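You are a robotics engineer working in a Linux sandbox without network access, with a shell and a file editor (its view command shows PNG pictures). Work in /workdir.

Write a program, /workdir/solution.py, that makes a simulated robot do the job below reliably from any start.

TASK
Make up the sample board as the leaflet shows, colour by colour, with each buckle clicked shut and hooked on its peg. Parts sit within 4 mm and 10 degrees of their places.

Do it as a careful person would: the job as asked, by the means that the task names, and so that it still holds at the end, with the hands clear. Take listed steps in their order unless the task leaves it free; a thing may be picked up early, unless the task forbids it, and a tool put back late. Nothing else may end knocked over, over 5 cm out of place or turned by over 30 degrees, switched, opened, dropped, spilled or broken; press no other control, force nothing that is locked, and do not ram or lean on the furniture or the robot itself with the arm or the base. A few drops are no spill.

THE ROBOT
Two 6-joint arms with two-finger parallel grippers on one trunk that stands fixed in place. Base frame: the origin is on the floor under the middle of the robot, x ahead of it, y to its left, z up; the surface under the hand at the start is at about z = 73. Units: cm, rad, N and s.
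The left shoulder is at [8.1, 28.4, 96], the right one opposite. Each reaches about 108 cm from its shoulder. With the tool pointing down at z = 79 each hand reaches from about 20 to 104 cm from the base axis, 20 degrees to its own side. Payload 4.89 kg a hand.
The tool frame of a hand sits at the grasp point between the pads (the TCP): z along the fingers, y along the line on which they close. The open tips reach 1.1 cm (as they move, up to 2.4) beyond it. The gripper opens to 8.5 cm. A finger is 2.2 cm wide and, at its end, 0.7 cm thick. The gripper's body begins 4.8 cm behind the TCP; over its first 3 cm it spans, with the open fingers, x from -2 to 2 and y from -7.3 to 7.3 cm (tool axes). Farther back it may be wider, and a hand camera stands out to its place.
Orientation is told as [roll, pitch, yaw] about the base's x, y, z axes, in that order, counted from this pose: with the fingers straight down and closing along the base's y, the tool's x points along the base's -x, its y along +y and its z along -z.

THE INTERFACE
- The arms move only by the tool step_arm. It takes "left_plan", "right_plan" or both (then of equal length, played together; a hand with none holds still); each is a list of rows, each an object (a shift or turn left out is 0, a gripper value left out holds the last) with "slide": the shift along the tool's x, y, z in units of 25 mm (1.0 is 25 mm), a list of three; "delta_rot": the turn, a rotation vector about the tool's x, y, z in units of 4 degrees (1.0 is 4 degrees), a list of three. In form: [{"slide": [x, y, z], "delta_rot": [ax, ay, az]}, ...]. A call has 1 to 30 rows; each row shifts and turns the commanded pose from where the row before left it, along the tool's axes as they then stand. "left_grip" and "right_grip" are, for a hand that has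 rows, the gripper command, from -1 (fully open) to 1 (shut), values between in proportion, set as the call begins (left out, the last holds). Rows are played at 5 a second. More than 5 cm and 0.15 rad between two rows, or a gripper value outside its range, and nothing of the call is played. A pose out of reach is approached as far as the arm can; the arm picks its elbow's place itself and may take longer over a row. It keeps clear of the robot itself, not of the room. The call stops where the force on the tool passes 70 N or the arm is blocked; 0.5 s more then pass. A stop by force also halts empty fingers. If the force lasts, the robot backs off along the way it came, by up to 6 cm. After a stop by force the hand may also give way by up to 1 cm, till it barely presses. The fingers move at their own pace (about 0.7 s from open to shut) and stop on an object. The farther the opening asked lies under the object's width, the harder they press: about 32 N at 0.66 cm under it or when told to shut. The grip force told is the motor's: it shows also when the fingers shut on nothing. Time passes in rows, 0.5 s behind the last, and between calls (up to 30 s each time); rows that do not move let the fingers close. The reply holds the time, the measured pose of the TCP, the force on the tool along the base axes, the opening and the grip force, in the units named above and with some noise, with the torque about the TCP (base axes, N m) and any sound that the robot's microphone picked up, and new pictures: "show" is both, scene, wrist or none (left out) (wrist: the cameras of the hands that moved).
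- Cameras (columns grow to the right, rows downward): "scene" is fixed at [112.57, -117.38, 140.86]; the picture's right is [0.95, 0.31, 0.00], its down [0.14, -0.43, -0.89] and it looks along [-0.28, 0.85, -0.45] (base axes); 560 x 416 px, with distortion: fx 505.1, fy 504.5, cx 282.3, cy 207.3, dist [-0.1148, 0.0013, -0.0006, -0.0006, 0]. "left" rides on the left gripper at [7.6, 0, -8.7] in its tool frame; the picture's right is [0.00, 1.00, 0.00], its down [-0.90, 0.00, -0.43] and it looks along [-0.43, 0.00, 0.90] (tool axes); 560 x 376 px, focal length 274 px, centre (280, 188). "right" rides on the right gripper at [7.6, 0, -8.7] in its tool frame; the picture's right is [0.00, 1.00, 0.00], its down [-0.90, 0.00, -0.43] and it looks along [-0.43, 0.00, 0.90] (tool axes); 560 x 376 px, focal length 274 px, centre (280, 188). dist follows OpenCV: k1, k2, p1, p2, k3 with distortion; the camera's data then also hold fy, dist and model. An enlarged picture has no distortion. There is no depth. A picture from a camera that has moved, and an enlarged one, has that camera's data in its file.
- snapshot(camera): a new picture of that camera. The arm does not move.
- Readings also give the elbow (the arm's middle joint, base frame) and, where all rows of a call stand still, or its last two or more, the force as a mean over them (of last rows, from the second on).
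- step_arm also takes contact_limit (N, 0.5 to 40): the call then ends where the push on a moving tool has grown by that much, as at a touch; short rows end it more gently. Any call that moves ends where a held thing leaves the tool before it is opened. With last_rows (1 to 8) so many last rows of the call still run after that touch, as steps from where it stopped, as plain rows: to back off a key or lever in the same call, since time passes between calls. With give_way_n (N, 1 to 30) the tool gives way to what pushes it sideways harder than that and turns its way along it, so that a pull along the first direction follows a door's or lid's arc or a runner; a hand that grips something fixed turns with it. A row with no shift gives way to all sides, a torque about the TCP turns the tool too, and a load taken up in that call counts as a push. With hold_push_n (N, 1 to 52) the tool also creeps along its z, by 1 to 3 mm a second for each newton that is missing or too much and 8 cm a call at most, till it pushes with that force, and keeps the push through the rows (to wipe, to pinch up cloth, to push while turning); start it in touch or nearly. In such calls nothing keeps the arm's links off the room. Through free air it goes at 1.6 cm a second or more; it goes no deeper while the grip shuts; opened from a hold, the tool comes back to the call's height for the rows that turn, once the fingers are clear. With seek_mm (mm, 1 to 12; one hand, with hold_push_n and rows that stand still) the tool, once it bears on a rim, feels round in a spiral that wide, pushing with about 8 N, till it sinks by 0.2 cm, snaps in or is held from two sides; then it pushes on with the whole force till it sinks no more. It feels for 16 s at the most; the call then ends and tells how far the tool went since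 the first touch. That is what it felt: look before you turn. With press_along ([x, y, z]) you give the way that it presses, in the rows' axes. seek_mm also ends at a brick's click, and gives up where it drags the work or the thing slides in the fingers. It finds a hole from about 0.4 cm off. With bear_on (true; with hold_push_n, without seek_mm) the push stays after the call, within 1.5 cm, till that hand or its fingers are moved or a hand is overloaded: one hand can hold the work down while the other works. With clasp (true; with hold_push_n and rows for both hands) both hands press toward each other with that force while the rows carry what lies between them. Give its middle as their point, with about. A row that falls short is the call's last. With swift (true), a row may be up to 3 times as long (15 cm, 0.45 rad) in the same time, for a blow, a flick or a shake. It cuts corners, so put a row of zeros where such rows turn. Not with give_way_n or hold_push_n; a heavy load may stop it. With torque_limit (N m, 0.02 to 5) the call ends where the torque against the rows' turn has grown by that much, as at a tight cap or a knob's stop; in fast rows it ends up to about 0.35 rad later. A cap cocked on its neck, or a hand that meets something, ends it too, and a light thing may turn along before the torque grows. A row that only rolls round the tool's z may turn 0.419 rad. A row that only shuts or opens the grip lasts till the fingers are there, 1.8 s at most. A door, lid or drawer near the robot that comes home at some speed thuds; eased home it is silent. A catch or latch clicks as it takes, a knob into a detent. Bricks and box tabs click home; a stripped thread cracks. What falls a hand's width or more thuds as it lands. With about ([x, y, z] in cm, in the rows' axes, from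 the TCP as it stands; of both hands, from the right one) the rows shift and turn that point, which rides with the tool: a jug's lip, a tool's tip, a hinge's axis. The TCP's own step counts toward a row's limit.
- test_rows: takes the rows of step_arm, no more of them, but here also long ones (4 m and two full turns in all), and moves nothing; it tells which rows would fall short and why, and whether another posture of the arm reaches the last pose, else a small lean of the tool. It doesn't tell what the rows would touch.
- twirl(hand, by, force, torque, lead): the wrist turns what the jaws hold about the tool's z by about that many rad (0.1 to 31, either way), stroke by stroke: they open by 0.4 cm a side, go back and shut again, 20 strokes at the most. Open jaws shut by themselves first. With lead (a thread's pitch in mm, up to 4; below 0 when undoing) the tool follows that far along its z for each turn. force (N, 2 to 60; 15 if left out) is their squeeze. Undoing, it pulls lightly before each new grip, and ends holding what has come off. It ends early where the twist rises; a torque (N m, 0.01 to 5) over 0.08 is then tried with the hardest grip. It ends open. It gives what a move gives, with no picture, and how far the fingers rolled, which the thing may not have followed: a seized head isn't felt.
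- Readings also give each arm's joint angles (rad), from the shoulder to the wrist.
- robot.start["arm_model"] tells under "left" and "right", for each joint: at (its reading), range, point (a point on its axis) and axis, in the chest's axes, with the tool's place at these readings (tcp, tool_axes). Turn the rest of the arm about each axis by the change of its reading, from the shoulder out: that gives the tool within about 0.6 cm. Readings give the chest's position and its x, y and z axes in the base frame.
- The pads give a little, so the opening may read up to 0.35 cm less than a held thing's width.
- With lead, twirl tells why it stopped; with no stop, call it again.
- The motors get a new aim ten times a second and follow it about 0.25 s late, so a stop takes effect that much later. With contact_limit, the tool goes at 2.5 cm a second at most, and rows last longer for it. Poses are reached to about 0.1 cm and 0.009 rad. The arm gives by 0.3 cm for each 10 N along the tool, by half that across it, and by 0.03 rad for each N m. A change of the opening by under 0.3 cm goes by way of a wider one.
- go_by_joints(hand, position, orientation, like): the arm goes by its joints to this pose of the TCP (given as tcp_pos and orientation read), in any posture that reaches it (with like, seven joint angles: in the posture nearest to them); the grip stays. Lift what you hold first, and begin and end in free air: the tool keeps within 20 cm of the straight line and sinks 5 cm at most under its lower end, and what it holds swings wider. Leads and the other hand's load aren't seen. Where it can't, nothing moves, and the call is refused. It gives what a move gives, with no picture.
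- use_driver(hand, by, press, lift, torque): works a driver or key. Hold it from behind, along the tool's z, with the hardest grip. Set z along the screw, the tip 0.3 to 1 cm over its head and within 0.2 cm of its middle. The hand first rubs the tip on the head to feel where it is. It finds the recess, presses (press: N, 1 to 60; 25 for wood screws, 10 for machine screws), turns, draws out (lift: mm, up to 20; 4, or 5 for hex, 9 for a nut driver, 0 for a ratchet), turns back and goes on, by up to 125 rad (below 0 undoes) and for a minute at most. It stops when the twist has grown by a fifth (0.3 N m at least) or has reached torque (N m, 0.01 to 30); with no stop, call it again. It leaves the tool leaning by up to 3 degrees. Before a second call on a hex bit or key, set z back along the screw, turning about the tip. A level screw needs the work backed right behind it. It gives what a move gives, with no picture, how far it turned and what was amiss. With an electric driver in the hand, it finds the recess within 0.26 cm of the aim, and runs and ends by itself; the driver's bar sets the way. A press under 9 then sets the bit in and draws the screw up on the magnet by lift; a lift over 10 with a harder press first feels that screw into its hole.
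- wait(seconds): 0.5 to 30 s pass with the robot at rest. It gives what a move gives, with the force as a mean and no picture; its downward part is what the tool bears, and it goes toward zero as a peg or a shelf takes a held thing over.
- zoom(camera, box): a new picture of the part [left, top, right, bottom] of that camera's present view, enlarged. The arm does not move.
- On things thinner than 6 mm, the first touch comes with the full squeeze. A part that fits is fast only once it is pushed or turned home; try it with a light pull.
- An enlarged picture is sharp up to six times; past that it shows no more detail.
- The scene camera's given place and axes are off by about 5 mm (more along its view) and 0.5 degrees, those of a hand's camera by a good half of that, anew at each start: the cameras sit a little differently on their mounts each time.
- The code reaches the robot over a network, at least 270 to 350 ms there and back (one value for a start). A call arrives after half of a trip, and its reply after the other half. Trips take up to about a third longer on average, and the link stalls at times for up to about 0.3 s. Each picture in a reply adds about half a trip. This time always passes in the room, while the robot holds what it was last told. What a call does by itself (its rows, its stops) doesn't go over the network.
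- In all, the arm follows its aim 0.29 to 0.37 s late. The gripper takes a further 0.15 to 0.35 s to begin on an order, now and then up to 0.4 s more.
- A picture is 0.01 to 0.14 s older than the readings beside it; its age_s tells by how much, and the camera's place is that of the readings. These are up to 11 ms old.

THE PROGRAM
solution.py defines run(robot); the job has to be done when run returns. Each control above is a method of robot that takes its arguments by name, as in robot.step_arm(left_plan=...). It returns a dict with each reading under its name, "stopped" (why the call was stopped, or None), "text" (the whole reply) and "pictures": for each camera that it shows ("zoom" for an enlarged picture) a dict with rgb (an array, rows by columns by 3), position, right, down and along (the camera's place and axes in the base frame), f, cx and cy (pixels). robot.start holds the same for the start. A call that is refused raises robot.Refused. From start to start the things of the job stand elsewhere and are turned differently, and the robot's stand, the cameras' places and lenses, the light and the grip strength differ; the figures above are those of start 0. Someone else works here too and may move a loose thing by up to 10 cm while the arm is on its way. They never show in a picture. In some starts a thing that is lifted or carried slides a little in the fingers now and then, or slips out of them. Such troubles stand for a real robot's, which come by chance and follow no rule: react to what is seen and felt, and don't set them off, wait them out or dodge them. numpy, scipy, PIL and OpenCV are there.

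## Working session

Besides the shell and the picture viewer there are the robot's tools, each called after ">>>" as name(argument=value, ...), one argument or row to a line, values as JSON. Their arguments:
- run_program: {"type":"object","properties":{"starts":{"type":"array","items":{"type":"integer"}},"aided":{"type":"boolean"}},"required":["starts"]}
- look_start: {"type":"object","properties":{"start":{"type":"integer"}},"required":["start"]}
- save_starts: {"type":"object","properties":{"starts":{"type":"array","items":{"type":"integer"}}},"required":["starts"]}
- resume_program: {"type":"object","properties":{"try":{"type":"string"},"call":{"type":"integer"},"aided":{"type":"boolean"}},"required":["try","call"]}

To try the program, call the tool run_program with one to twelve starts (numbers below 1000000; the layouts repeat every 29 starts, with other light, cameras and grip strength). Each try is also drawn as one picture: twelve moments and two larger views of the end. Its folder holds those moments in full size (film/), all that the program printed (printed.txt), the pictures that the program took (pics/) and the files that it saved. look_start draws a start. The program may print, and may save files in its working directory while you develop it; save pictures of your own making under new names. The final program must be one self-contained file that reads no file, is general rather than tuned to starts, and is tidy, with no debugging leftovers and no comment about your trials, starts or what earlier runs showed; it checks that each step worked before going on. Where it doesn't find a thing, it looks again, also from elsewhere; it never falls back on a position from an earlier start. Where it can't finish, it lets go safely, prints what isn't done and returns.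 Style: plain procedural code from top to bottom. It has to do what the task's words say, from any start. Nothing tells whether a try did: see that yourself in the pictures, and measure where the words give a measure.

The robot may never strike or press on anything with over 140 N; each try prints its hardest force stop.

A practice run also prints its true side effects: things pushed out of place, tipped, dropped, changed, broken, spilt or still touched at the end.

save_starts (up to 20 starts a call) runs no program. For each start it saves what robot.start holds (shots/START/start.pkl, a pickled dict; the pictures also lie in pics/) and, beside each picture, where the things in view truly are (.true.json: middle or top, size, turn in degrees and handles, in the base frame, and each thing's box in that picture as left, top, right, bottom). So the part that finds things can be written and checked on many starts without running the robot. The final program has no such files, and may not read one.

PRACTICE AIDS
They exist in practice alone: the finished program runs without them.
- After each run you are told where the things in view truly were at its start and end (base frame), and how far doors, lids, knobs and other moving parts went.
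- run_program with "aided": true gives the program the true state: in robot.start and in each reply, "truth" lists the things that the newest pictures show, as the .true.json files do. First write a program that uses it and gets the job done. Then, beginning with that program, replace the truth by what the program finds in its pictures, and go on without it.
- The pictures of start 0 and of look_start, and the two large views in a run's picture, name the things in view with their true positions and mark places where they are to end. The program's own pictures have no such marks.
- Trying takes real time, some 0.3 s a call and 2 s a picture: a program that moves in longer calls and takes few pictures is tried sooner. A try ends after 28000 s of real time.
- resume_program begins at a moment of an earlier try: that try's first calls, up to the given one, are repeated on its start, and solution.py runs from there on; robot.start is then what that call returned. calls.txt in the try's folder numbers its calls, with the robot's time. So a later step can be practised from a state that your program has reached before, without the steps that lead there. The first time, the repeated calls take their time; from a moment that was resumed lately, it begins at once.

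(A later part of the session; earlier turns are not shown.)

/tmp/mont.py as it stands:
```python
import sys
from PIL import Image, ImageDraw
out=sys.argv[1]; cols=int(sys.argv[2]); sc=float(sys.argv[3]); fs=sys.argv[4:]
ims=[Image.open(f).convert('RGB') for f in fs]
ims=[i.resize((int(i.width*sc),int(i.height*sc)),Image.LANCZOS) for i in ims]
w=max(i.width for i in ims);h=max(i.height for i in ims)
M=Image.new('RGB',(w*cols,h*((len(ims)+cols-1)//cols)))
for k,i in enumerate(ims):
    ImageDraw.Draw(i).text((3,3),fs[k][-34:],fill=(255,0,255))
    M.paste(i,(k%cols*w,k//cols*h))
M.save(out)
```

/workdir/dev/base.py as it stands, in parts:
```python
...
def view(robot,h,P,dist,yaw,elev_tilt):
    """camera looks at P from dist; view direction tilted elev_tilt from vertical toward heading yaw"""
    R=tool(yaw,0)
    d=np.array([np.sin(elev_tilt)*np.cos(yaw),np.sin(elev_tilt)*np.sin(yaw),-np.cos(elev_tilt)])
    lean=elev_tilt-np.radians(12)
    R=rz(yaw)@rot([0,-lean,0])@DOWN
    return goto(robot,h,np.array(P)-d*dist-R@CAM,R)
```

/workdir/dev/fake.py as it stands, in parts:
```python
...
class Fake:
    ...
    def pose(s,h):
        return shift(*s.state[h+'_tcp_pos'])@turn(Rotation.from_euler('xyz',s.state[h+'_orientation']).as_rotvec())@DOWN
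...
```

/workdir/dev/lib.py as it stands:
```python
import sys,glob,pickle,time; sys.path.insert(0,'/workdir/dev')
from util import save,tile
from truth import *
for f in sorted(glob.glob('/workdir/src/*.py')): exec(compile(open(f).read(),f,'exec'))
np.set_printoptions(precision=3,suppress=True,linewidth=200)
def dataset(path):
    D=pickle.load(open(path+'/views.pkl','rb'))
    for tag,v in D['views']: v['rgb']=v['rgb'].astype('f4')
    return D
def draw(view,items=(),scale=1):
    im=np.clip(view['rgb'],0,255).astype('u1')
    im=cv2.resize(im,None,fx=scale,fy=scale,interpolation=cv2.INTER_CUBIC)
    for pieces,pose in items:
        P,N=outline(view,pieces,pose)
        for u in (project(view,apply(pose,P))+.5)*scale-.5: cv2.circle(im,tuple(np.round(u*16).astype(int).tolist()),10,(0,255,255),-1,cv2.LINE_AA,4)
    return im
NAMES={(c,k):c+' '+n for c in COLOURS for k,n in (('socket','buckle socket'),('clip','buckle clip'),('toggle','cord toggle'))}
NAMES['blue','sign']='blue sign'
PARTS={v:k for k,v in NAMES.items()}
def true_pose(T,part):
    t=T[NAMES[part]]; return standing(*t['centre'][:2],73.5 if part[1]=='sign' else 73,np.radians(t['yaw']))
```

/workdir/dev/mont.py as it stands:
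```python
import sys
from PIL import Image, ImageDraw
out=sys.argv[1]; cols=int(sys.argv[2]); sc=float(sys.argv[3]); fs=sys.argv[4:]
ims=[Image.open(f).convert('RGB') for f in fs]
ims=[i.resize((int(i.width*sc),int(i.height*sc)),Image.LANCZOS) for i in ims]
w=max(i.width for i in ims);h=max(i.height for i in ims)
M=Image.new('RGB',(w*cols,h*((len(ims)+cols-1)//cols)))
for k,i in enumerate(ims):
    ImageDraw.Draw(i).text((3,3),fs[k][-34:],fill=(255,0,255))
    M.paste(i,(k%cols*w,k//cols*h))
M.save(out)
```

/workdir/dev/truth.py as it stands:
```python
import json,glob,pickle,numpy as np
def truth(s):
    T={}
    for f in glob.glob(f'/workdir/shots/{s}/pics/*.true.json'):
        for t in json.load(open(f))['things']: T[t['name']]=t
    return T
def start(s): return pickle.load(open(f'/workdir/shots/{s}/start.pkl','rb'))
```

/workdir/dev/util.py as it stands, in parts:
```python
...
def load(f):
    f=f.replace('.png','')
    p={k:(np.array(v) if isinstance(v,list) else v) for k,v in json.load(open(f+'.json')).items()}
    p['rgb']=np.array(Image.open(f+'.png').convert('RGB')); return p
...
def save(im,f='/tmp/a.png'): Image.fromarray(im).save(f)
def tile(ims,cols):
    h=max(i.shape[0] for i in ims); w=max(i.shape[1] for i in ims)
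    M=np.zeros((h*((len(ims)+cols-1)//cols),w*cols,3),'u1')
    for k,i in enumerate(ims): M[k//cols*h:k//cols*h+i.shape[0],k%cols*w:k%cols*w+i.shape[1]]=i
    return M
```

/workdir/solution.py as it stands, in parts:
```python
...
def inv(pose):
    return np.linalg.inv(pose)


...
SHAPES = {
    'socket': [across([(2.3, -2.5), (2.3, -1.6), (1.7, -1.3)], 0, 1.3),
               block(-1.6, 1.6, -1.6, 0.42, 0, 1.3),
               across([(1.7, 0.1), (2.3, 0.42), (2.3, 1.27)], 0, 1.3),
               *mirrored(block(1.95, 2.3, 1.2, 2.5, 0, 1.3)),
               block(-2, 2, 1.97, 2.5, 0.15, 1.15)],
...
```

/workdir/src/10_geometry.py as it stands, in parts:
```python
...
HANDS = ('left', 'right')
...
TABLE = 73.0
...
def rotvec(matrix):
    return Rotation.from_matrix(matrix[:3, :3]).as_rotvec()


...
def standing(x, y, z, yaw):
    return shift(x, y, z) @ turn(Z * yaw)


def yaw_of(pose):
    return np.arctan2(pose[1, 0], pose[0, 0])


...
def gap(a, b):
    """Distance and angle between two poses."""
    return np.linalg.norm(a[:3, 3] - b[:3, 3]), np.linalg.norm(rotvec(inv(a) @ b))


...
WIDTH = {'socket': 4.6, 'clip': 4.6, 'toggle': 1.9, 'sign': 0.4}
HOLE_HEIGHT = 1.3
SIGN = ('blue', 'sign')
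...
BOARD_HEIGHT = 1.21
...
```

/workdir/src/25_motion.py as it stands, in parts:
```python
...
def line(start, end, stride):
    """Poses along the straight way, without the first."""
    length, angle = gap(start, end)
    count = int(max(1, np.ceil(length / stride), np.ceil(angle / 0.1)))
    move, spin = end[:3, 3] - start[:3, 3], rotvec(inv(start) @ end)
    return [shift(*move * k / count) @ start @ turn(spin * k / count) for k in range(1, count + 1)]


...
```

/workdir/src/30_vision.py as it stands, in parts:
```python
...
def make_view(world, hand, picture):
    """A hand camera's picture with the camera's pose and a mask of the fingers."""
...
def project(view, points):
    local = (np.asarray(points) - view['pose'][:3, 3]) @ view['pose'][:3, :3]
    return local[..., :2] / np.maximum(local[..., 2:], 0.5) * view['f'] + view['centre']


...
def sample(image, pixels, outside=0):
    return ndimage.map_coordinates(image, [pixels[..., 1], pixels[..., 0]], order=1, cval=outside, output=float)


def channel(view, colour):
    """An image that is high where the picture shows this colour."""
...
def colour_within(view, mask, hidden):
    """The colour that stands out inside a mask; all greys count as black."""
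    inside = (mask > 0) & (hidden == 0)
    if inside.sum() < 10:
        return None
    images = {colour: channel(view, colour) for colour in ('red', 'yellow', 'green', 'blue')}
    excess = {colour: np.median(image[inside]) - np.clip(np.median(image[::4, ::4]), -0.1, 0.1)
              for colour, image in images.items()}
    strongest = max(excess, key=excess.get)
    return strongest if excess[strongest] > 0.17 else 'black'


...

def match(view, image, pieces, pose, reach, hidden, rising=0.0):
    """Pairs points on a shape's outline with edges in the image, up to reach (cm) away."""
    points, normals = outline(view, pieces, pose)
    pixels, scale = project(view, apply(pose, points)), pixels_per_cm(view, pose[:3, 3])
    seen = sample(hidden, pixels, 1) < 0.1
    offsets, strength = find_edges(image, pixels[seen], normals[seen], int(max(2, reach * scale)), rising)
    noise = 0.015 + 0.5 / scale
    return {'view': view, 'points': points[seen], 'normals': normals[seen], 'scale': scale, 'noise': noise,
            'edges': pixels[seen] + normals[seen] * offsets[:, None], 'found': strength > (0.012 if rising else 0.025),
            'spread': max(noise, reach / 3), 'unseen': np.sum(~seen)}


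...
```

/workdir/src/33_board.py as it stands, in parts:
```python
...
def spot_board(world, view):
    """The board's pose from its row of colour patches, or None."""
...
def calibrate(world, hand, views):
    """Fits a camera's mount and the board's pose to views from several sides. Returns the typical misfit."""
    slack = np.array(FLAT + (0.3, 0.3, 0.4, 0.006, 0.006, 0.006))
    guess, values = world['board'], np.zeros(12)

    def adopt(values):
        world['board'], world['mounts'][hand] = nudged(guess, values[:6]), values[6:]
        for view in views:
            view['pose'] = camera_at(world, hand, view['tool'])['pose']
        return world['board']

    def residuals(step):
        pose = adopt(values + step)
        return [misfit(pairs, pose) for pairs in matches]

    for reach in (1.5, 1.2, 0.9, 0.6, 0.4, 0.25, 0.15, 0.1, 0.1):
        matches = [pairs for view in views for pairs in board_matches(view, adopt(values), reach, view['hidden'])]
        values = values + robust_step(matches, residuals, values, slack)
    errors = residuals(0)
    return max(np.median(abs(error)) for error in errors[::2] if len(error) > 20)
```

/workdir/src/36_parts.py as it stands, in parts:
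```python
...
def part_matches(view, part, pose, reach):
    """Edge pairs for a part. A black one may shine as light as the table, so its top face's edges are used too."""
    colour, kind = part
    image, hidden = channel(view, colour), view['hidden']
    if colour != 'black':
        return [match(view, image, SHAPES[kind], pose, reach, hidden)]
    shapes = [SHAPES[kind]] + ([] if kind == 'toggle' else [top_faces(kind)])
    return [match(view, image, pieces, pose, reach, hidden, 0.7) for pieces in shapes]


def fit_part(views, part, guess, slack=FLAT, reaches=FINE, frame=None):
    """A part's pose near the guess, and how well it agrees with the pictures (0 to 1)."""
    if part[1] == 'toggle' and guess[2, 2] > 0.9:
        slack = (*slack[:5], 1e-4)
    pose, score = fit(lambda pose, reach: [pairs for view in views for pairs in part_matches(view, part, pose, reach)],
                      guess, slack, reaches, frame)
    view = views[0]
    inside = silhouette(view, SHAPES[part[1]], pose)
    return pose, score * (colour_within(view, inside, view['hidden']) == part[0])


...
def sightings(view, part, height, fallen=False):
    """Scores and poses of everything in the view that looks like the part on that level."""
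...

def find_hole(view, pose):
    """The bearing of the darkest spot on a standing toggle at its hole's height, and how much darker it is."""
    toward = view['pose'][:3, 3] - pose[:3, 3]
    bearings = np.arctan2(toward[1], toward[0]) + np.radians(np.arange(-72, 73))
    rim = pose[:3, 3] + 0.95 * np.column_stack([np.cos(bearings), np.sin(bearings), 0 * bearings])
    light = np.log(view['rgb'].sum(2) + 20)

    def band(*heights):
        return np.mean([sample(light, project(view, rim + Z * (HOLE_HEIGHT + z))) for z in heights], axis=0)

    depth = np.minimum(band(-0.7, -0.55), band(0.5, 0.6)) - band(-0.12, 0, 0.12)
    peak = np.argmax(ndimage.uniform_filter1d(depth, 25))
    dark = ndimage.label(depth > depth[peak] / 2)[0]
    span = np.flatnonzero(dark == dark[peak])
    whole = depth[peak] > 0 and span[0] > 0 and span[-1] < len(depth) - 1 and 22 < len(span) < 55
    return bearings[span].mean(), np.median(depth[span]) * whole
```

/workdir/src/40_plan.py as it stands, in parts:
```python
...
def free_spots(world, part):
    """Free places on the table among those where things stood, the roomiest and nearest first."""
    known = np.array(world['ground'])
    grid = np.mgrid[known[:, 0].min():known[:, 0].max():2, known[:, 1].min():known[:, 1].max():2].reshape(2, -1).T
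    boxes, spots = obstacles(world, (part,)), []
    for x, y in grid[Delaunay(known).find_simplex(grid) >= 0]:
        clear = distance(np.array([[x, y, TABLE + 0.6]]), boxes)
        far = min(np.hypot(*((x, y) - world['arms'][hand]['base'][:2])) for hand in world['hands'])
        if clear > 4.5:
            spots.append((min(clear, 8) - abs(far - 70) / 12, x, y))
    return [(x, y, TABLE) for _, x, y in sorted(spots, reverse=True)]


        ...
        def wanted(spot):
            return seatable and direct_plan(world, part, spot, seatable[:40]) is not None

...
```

```bash
cd /workdir; ls runs/002_start1/pics runs/004_start4/pics runs/005_start4/pics | head -80; python3 dev/mont.py /tmp/a.png 3 0.75 runs/012_start0/pics/{005_left,008_left,012_right,014_right,019_zoom,027_zoom}.png
```

```text
runs/002_start1/pics:
000_left.json
000_left.png
000_right.json
000_right.png
000_scene.json
000_scene.png

runs/004_start4/pics:
000_left.json
000_left.png
000_right.json
000_right.png
000_scene.json
000_scene.png
001_zoom.json
001_zoom.png
002_zoom.json
002_zoom.png
003_zoom.json
003_zoom.png
004_zoom.json
004_zoom.png
005_zoom.json
005_zoom.png
006_zoom.json
006_zoom.png
007_zoom.json
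007_zoom.png

runs/005_start4/pics:
000_left.json
000_left.png
000_right.json
000_right.png
000_scene.json
000_scene.png
002_zoom.json
002_zoom.png
005_zoom.json
005_zoom.png
007_zoom.json
007_zoom.png
011_zoom.json
011_zoom.png
014_zoom.json
014_zoom.png
016_zoom.json
016_zoom.png
020_right.json
020_right.png
021_zoom.json
021_zoom.png
024_zoom.json
024_zoom.png
```

View /tmp/a.png

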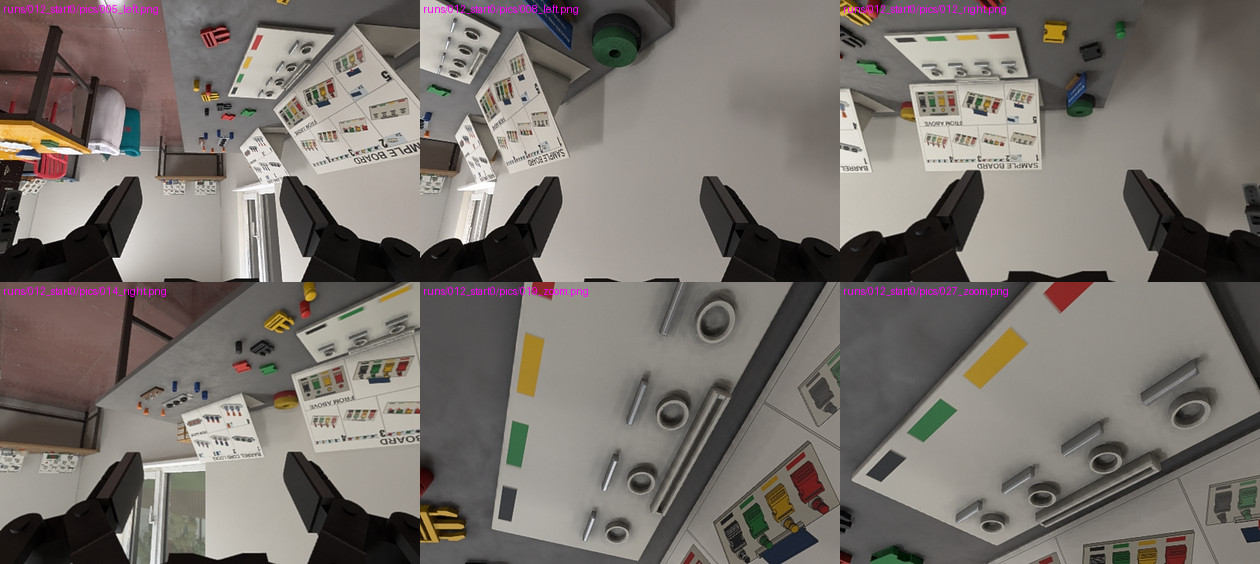

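```bash
cd /workdir; sed -i 's/^PARTS={v:k for k,v in NAMES.items()}/BYNAME={v:k for k,v in NAMES.items()}/' dev/lib.py
sed -i 's/errors\[::2\]/errors[::3]/' src/33_board.py
sed -i 's/clear = distance(np.array(\[\[x, y, TABLE + 0.6\]\]), boxes)/clear = distance(np.array([[x, y, TABLE + 0.6]]), boxes, 8)/; s/spots.append((min(clear, 8) - abs/spots.append((clear - abs/' src/40_plan.py
ls /tmp/D*.pkl; cat > /tmp/t.py <<'E'
import sys; sys.path.insert(0,'/workdir/dev')
from lib import *
ims=[]
for s in (3,10,12,17,19):
    D=pickle.load(open(f'/tmp/D{s}.pkl','rb'))
    print(s,[t for t,v in D['views']])
    for t,v in D['views']:
        if 'sign' in str(t):
            P=true_pose(D['truth'],SIGN)
            ims.append(cv2.resize(draw(v,[(SHAPES['sign'],P)]),None,fx=.7,fy=.7,interpolation=cv2.INTER_AREA))
save(tile(ims[:12],4))
E
OMP_NUM_THREADS=1 python3 /tmp/t.py | cut -c1-900
```

```text
/tmp/D10.pkl
/tmp/D12.pkl
/tmp/D17.pkl
/tmp/D19.pkl
/tmp/D3.pkl
3 ['cal', 'cal', 'cal', 'cal', 'cal', 'cal', 'cal', 'cal', 'survey', 'survey2', 'survey', 'survey2', 'survey', 'survey2', 'black cord toggle', 'red cord toggle', 'red cord toggle', 'black buckle socket', 'black buckle clip', 'black buckle clip', 'green buckle socket', 'green buckle socket', 'yellow buckle clip', 'yellow buckle clip', 'blue sign', 'blue sign']
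10 ['cal', 'cal', 'cal', 'cal', 'cal', 'cal', 'cal', 'cal', 'survey', 'survey2', 'survey', 'survey2', 'survey', 'survey2', 'black cord toggle', 'black cord toggle', 'red cord toggle', 'red cord toggle', 'black buckle socket', 'black buckle socket', 'black buckle clip', 'black buckle clip', 'green buckle socket', 'green buckle socket', 'yellow buckle clip', 'yellow buckle clip', 'blue sign', 'blue sign']
12 ['cal', 'cal', 'cal', 'cal', 'cal', 'cal', 'cal', 'cal', 'survey', 'survey2', 'survey', 'survey2', 'survey', 'survey2', 'black cord toggle', 'black cord toggle', 'red cord toggle', 'red cord toggle', 'black buckle socket', 'black buckle socket', 'black buckle clip', 'black buckle clip', 'green buckle socket', 'green buckle socket', 'yellow buckle clip', 'yellow buckle clip', 'blue sign', 'blue sign']
17 ['cal', 'cal', 'cal', 'cal', 'cal', 'cal', 'cal', 'cal', 'survey', 'survey2', 'survey', 'survey2', 'survey', 'survey2', 'black cord toggle', 'black cord toggle', 'red cord toggle', 'red cord toggle', 'black buckle socket', 'black buckle socket', 'black buckle clip', 'black buckle clip', 'green buckle socket', 'green buckle socket', 'yellow buckle clip', 'yellow buckle clip', 'blue sign', 'blue sign']
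19 ['cal', 'cal', 'cal', 'cal', 'cal', 'cal', 'cal', 'cal', 'survey', 'survey2', 'survey', 'survey2', 'survey', 'survey2', 'black cord toggle', 'black cord toggle', 'red cord toggle', 'red cord toggle', 'black buckle socket', 'black buckle socket', 'black buckle clip', 'black buckle clip', 'green buckle socket', 'green buckle socket', 'yellow buckle clip', 'yellow buckle clip', 'blue sign', 'blue sign']
```

View /tmp/a.png

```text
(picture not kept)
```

```bash
cd /workdir; cat > /tmp/t.py <<'E'
import sys; sys.path.insert(0,'/workdir/dev')
from lib import *
ims=[]
for s in (3,10,12,17,19):
    D=pickle.load(open(f'/tmp/D{s}.pkl','rb'))
    for t,v in D['views']:
        if 'sign' in str(t):
            P=true_pose(D['truth'],SIGN)
            c=channel(v,'blue')
            im=np.clip((c+.3)*255/.9,0,255).astype('u1'); im=np.dstack([im]*3)
            ims.append(cv2.resize(im,None,fx=.6,fy=.6,interpolation=cv2.INTER_AREA))
            q,sc=fit_part([v],SIGN,P)
            print(s,round(sc,2),(inv(P)@q)[:3,3],np.degrees(rotvec(inv(P)@q)),D['truth']['blue sign']['tilt'])
save(tile(ims[:12],4))
E
OMP_NUM_THREADS=1 python3 /tmp/t.py | cut -c1-900
```

```text
3 0.64 [-0.064 -0.02  -0.   ] [-0.     0.    -0.162] 0
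3 0.43 [-0.099 -0.012 -0.   ] [ 0.   -0.    0.31] 0
10 0.69 [ 0.086  0.109 -0.   ] [-0.   0.  -0.3] 0
10 0.61 [0.039 0.169 0.   ] [ 0.    -0.     0.137] 0
12 0.69 [ 0.076 -0.089 -0.   ] [-0.    0.   -0.89] 0
12 0.45 [ 0.047 -0.102 -0.   ] [ 0.     0.    -0.146] 0
17 0.38 [-0.138  0.005 -0.   ] [-0.     0.    -2.065] 0
17 0.0 [-0.125 -0.146  0.   ] [-0.    -0.    -0.121] 0
19 0.51 [-0.014 -0.087  0.   ] [-0.    -0.     0.091] 0
19 0.65 [-0.06  -0.087  0.   ] [ 0.    -0.     0.602] 0
```

View /tmp/a.png

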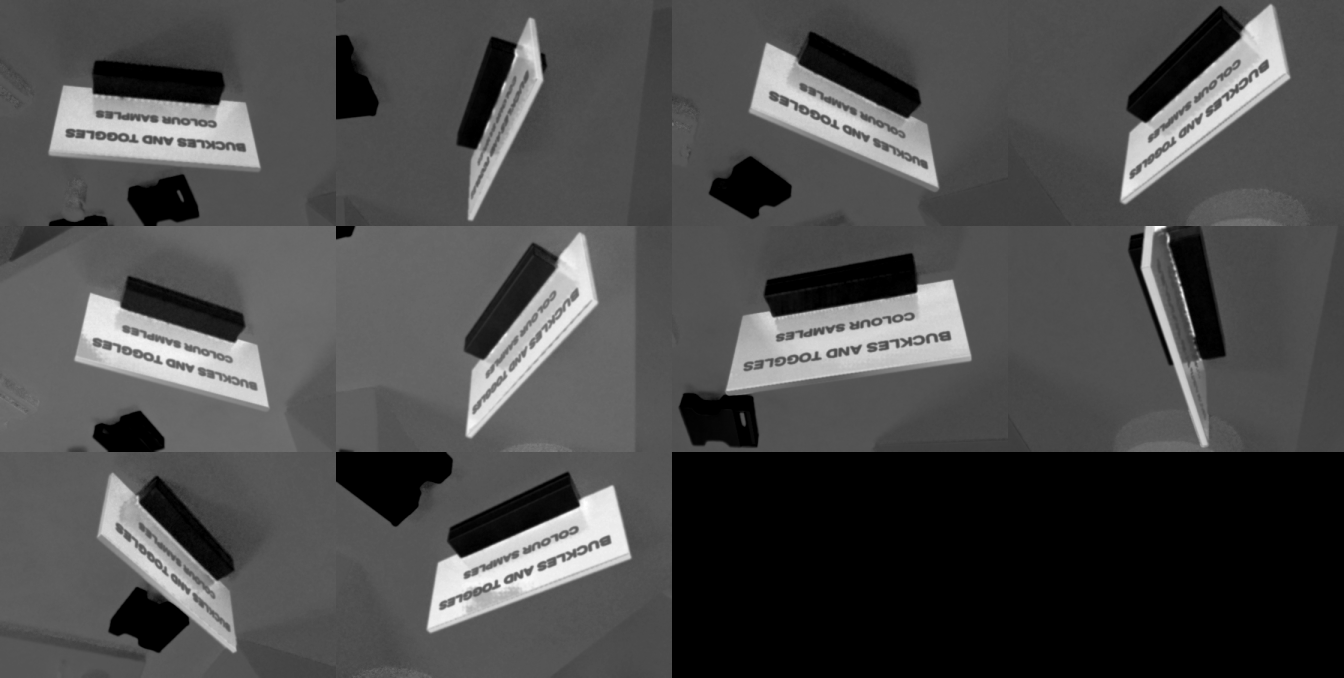

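```bash
cd /workdir; python3 - <<'E'
import re
p='src/36_parts.py'; s=open(p).read()
s=s.replace('''    if colour != 'black':
        return [match(view, image, SHAPES[kind], pose, reach, hidden)]
''','''    if part == SIGN:
        image = np.clip(image - np.median(image[::4, ::4]), 0, 0.24)
        return [match(view, image, SHAPES[kind], pose, reach, hidden, wanted=lambda x, y, z: (z > 1) | (abs(x) > 4.4))]
    if colour != 'black':
        return [match(view, image, SHAPES[kind], pose, reach, hidden)]
''')
open(p,'w').write(s)
p='src/30_vision.py'; s=open(p).read()
s=s.replace('''def match(view, image, pieces, pose, reach, hidden, rising=0.0):''','''def match(view, image, pieces, pose, reach, hidden, rising=0.0, wanted=lambda x, y, z: True):''')
s=s.replace('''    seen = sample(hidden, pixels, 1) < 0.1
''','''    seen = (sample(hidden, pixels, 1) < 0.1) & wanted(*points.T)
''')
s=s.replace('excess = {colour: np.median(image[inside]) -','excess = {colour: np.percentile(image[inside], 62) -')
open(p,'w').write(s)
E
cat > /tmp/t.py <<'E'
import sys; sys.path.insert(0,'/workdir/dev')
from lib import *
ims=[]
for s in (3,10,12,17,19):
    D=pickle.load(open(f'/tmp/D{s}.pkl','rb'))
    for t,v in D['views']:
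        if 'sign' in str(t):
            P=true_pose(D['truth'],SIGN)
            q,sc=fit_part([v],SIGN,P)
            r=max(sightings(v,SIGN,73.5),key=lambda e:e[0],default=(0,P))
            print(s,round(sc,2),(inv(P)@q)[:3,3],np.degrees(rotvec(inv(P)@q))[2].round(1),'|',round(r[0],2),(inv(P)@r[1])[:3,3])
        if 'toggle' in str(t):
            part=BYNAME[t]; P=true_pose(D['truth'],part); q,sc=fit_part([v],part,P)
            toward=v['pose'][:3,3]-q[:3,3]; b0=np.arctan2(toward[1],toward[0])
            a=b0+np.radians(np.arange(-90,91)); zs=np.arange(2.3,0,-1/60)
            pts=q[:3,3]+np.stack([.95*np.cos(a)+0*zs[:,None],.95*np.sin(a)+0*zs[:,None],zs[:,None]+0*a],-1)
            uv=project(v,pts).astype('f4'); im=cv2.remap(v['rgb'],uv[...,0],uv[...,1],cv2.INTER_LINEAR)
            im=np.clip(im*150/np.percentile(im.max(2),70),0,255).astype('u1')
            off=(np.degrees(yaw_of(P)-b0)+90)%180-90
            b,d=find_hole(v,q)
            cv2.putText(im,'%d %d %.2f t%d'%(off,np.degrees(b-b0),d,np.degrees(np.arccos(toward[2]/np.linalg.norm(toward)))),(2,12),0,.4,(0,255,255))
            cv2.line(im,(0,60),(8,60),(0,255,255)); ims.append(im)
save(cv2.resize(tile(ims,5),None,fx=1.4,fy=1.4))
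E
OMP_NUM_THREADS=1 python3 /tmp/t.py | cut -c1-900
```

```text
3 0.89 [-0.065 -0.009 -0.   ] -0.1 | 0.89 [-0.064 -0.009 -0.   ]
3 0.95 [-0.08  -0.001  0.   ] 0.1 | 0.95 [-0.08  -0.001  0.   ]
10 0.94 [0.065 0.113 0.   ] -0.1 | 0.51 [ 0.056  0.304 -0.   ]
10 0.85 [0.053 0.197 0.   ] 0.0 | 0.84 [0.053 0.197 0.   ]
12 0.97 [ 0.065 -0.087  0.   ] -0.7 | 0.57 [0.073 0.192 0.   ]
12 0.91 [ 0.064 -0.084  0.   ] -0.4 | 0.91 [ 0.064 -0.084  0.   ]
17 0.56 [-0.115 -0.04  -0.   ] -1.5 | 0.53 [-0.115 -0.036 -0.   ]
17 0.76 [-0.134 -0.14   0.   ] -0.1 | 0.76 [-0.135 -0.144  0.   ]
19 0.84 [-0.033 -0.06  -0.   ] 0.3 | 0.8 [-0.031 -0.06  -0.   ]
19 0.92 [-0.088 -0.053  0.   ] 0.6 | 0.91 [-0.087 -0.053  0.   ]
```

View /tmp/a.png

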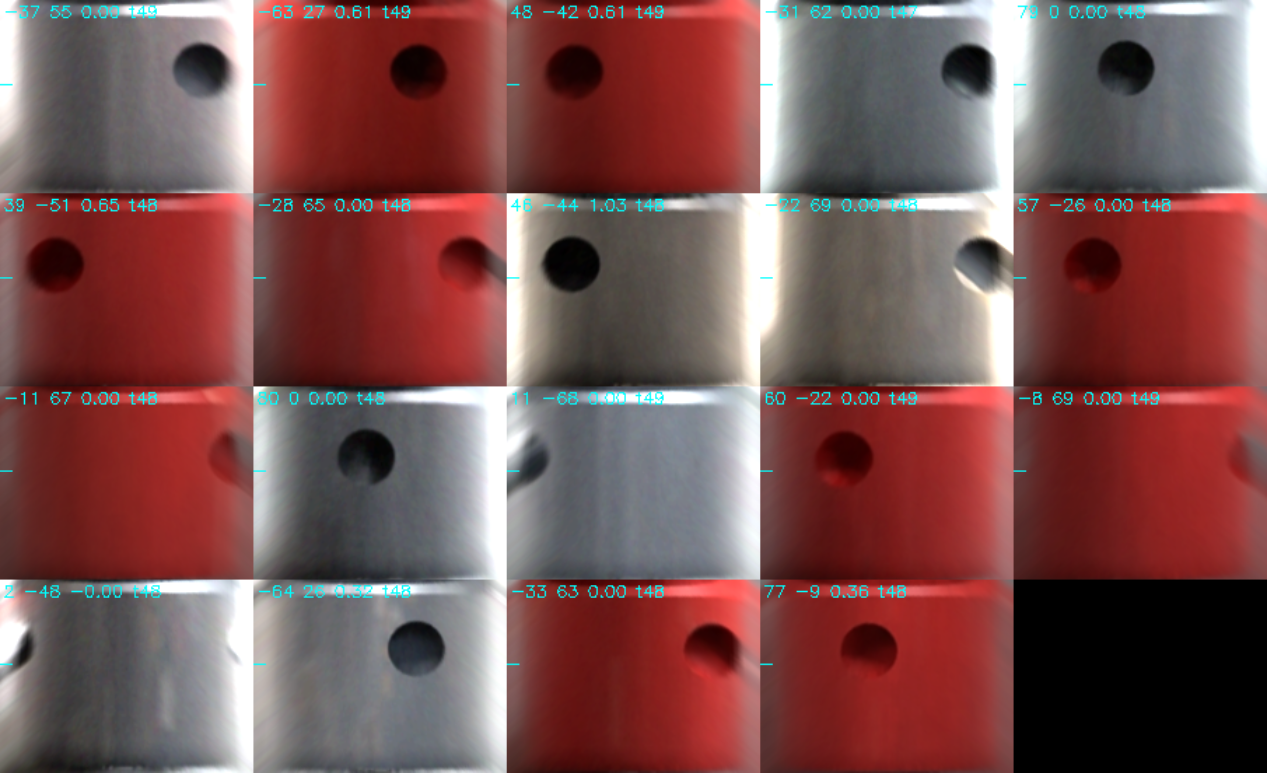

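```bash
cd /workdir; python3 - <<'E'
p='src/36_parts.py'; s=open(p).read()
i=s.index('def find_hole')
s=s[:i]+'''def find_hole(view, pose):
    """The bearing of a standing toggle's cross hole, and how distinctly its rim shows (0 to 1)."""
    toward = view['pose'][:3, 3] - pose[:3, 3]
    bearings = np.arctan2(toward[1], toward[0]) + np.radians(np.arange(-60, 61))
    light, ring = np.log(view['rgb'].sum(2) + 20), np.arange(24) * np.pi / 12

    def circle(radius):
        angles = bearings[:, None] + radius * np.cos(ring) / 0.95
        heights = np.broadcast_to(HOLE_HEIGHT + radius * np.sin(ring), angles.shape)
        return sample(light, project(view, pose[:3, 3] + np.dstack([0.95 * np.cos(angles), 0.95 * np.sin(angles), heights])))

    depth = ndimage.uniform_filter1d(np.clip((circle(0.41) - circle(0.25)) / 0.2, -1, 1).mean(1), 5)
    peak = np.argmax(depth)
    return bearings[peak], depth[peak] * (0 < peak < len(depth) - 1)
'''
s=s.replace('''        slack = (*slack[:5], 1e-4)
''','''        slack = (*slack[:5], 1e-4)
    if part == SIGN:
        reaches = (0.6, 0.5) + reaches
''')
open(p,'w').write(s)
E
sed -i 's/^HOLE_HEIGHT = 1.3/HOLE_HEIGHT = 1.45/' src/10_geometry.py
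sed -i 's/^            cv2.line(im,(0,60).*/            print("   ",t,round((np.degrees(b-yaw_of(P))+180)%180-90),round(np.degrees(b-b0)),round(d,2)); ims.append(im)/' /tmp/t.py
OMP_NUM_THREADS=1 python3 /tmp/t.py | cut -c1-900
cat > /tmp/t2.py <<'E'
import sys; sys.path.insert(0,'/workdir/dev')
from lib import *
from plantest import true_world
ims=[]
for s in range(29):
    d=start(s); T=truth(s); b=T['sample board']; B=standing(*b['centre'][:2],TABLE+BOARD_HEIGHT,np.radians(b['yaw']))
    out=[]
    for h in HANDS:
        w={'reply':d,'parts':{},'held':{h:None for h in HANDS},'mounts':{h:np.zeros(6) for h in HANDS}}
        v=make_view(w,h,d['pictures'][h]); t=time.time()
        q=spot_board(w,v)
        out.append('-' if q is None else '%s %.2f %.1f'%(h[0],gap(B,q)[0],np.degrees(gap(B,q)[1])))
        out.append('%.1fs'%(time.time()-t))
    print(s,*out,end=' ;; ')
E
OMP_NUM_THREADS=1 python3 /tmp/t2.py
```

```text
    black cord toggle 4 56 1.0
    red cord toggle -3 24 1.0
    red cord toggle -4 -46 1.0
3 0.89 [-0.064 -0.009 -0.   ] -0.1 | 0.89 [-0.064 -0.009 -0.   ]
3 0.95 [-0.08  -0.001  0.   ] 0.1 | 0.95 [-0.08  -0.001  0.   ]
    black cord toggle -1 57 0.93
    black cord toggle 4 -7 0.97
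    red cord toggle -4 -54 1.0
    red cord toggle -1 60 0.0
10 0.93 [0.065 0.113 0.   ] -0.1 | 0.93 [0.065 0.114 0.   ]
10 0.85 [0.053 0.197 0.   ] 0.0 | 0.84 [0.053 0.197 0.   ]
    black cord toggle -3 -47 1.0
    black cord toggle 63 -49 0.37
    red cord toggle 4 -29 0.93
    red cord toggle -19 60 0.0
12 0.98 [ 0.065 -0.087  0.   ] -0.7 | 0.53 [ 0.065  0.106 -0.   ]
12 0.91 [ 0.064 -0.084  0.   ] -0.4 | 0.91 [ 0.064 -0.084  0.   ]
    black cord toggle 2 -7 0.92
    black cord toggle 19 -60 0.0
    red cord toggle 5 -25 0.9
    red cord toggle -21 60 0.0
17 0.44 [-0.12  -0.022 -0.   ] -1.6 | 0.59 [-0.206  0.059  0.   ]
17 0.76 [-0.134 -0.139  0.   ] -0.1 | 0.76 [-0.134 -0.14   0.   ]
    black cord toggle 47 -40 0.31
    black cord toggle -1 24 1.0
    red cord toggle 4 60 0.0
    red cord toggle 3 -10 0.85
19 0.8 [-0.031 -0.06  -0.   ] 0.3 | 0.85 [-0.033 -0.06  -0.   ]
19 0.95 [-0.091 -0.053  0.   ] 0.6 | 0.94 [-0.091 -0.053  0.   ]
0 - 0.0s r 0.38 0.2 0.0s ;; 1 l 0.50 0.3 0.0s r 0.16 0.4 0.0s ;; 2 l 0.56 0.1 0.0s - 0.1s ;; 3 - 0.0s r 0.70 0.1 0.0s ;; 4 - 0.0s r 0.28 0.3 0.1s ;; 5 l 0.35 0.2 0.0s r 0.07 0.3 0.0s ;; 6 l 0.69 0.0 0.0s r 0.49 0.1 0.0s ;; 7 l 0.61 0.2 0.0s r 0.26 0.2 0.0s ;; 8 - 0.0s r 0.73 0.1 0.0s ;; 9 - 0.0s - 0.0s ;; 10 - 0.0s - 0.0s ;; 11 l 0.23 0.3 0.0s - 0.0s ;; 12 l 0.41 0.1 0.0s r 0.39 0.4 0.0s ;; 13 - 0.0s r 0.37 0.2 0.0s ;; 14 - 0.0s - 0.0s ;; 15 - 0.0s r 0.38 0.2 0.0s ;; 16 - 0.0s - 0.0s ;; 17 - 0.0s r 0.40 0.1 0.1s ;; 18 - 0.0s r 0.33 0.1 0.0s ;; 19 l 0.58 0.6 0.1s r 0.54 0.4 0.1s ;; 20 l 0.47 0.0 0.0s r 0.41 0.2 0.0s ;; 21 - 0.0s r 0.40 0.1 0.0s ;; 22 l 0.51 0.3 0.1s r 0.11 0.2 0.0s ;; 23 l 0.28 0.1 0.0s r 0.34 0.1 0.0s ;; 24 - 0.0s - 0.0s ;; 25 l 0.14 0.2 0.1s r 0.13 0.4 0.1s ;; 26 l 0.54 0.5 0.1s - 0.0s ;; 27 l 0.40 0.6 0.0s r 0.31 0.9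 0.0s ;; 28 - 0.0s - 0.0s ;; 
```

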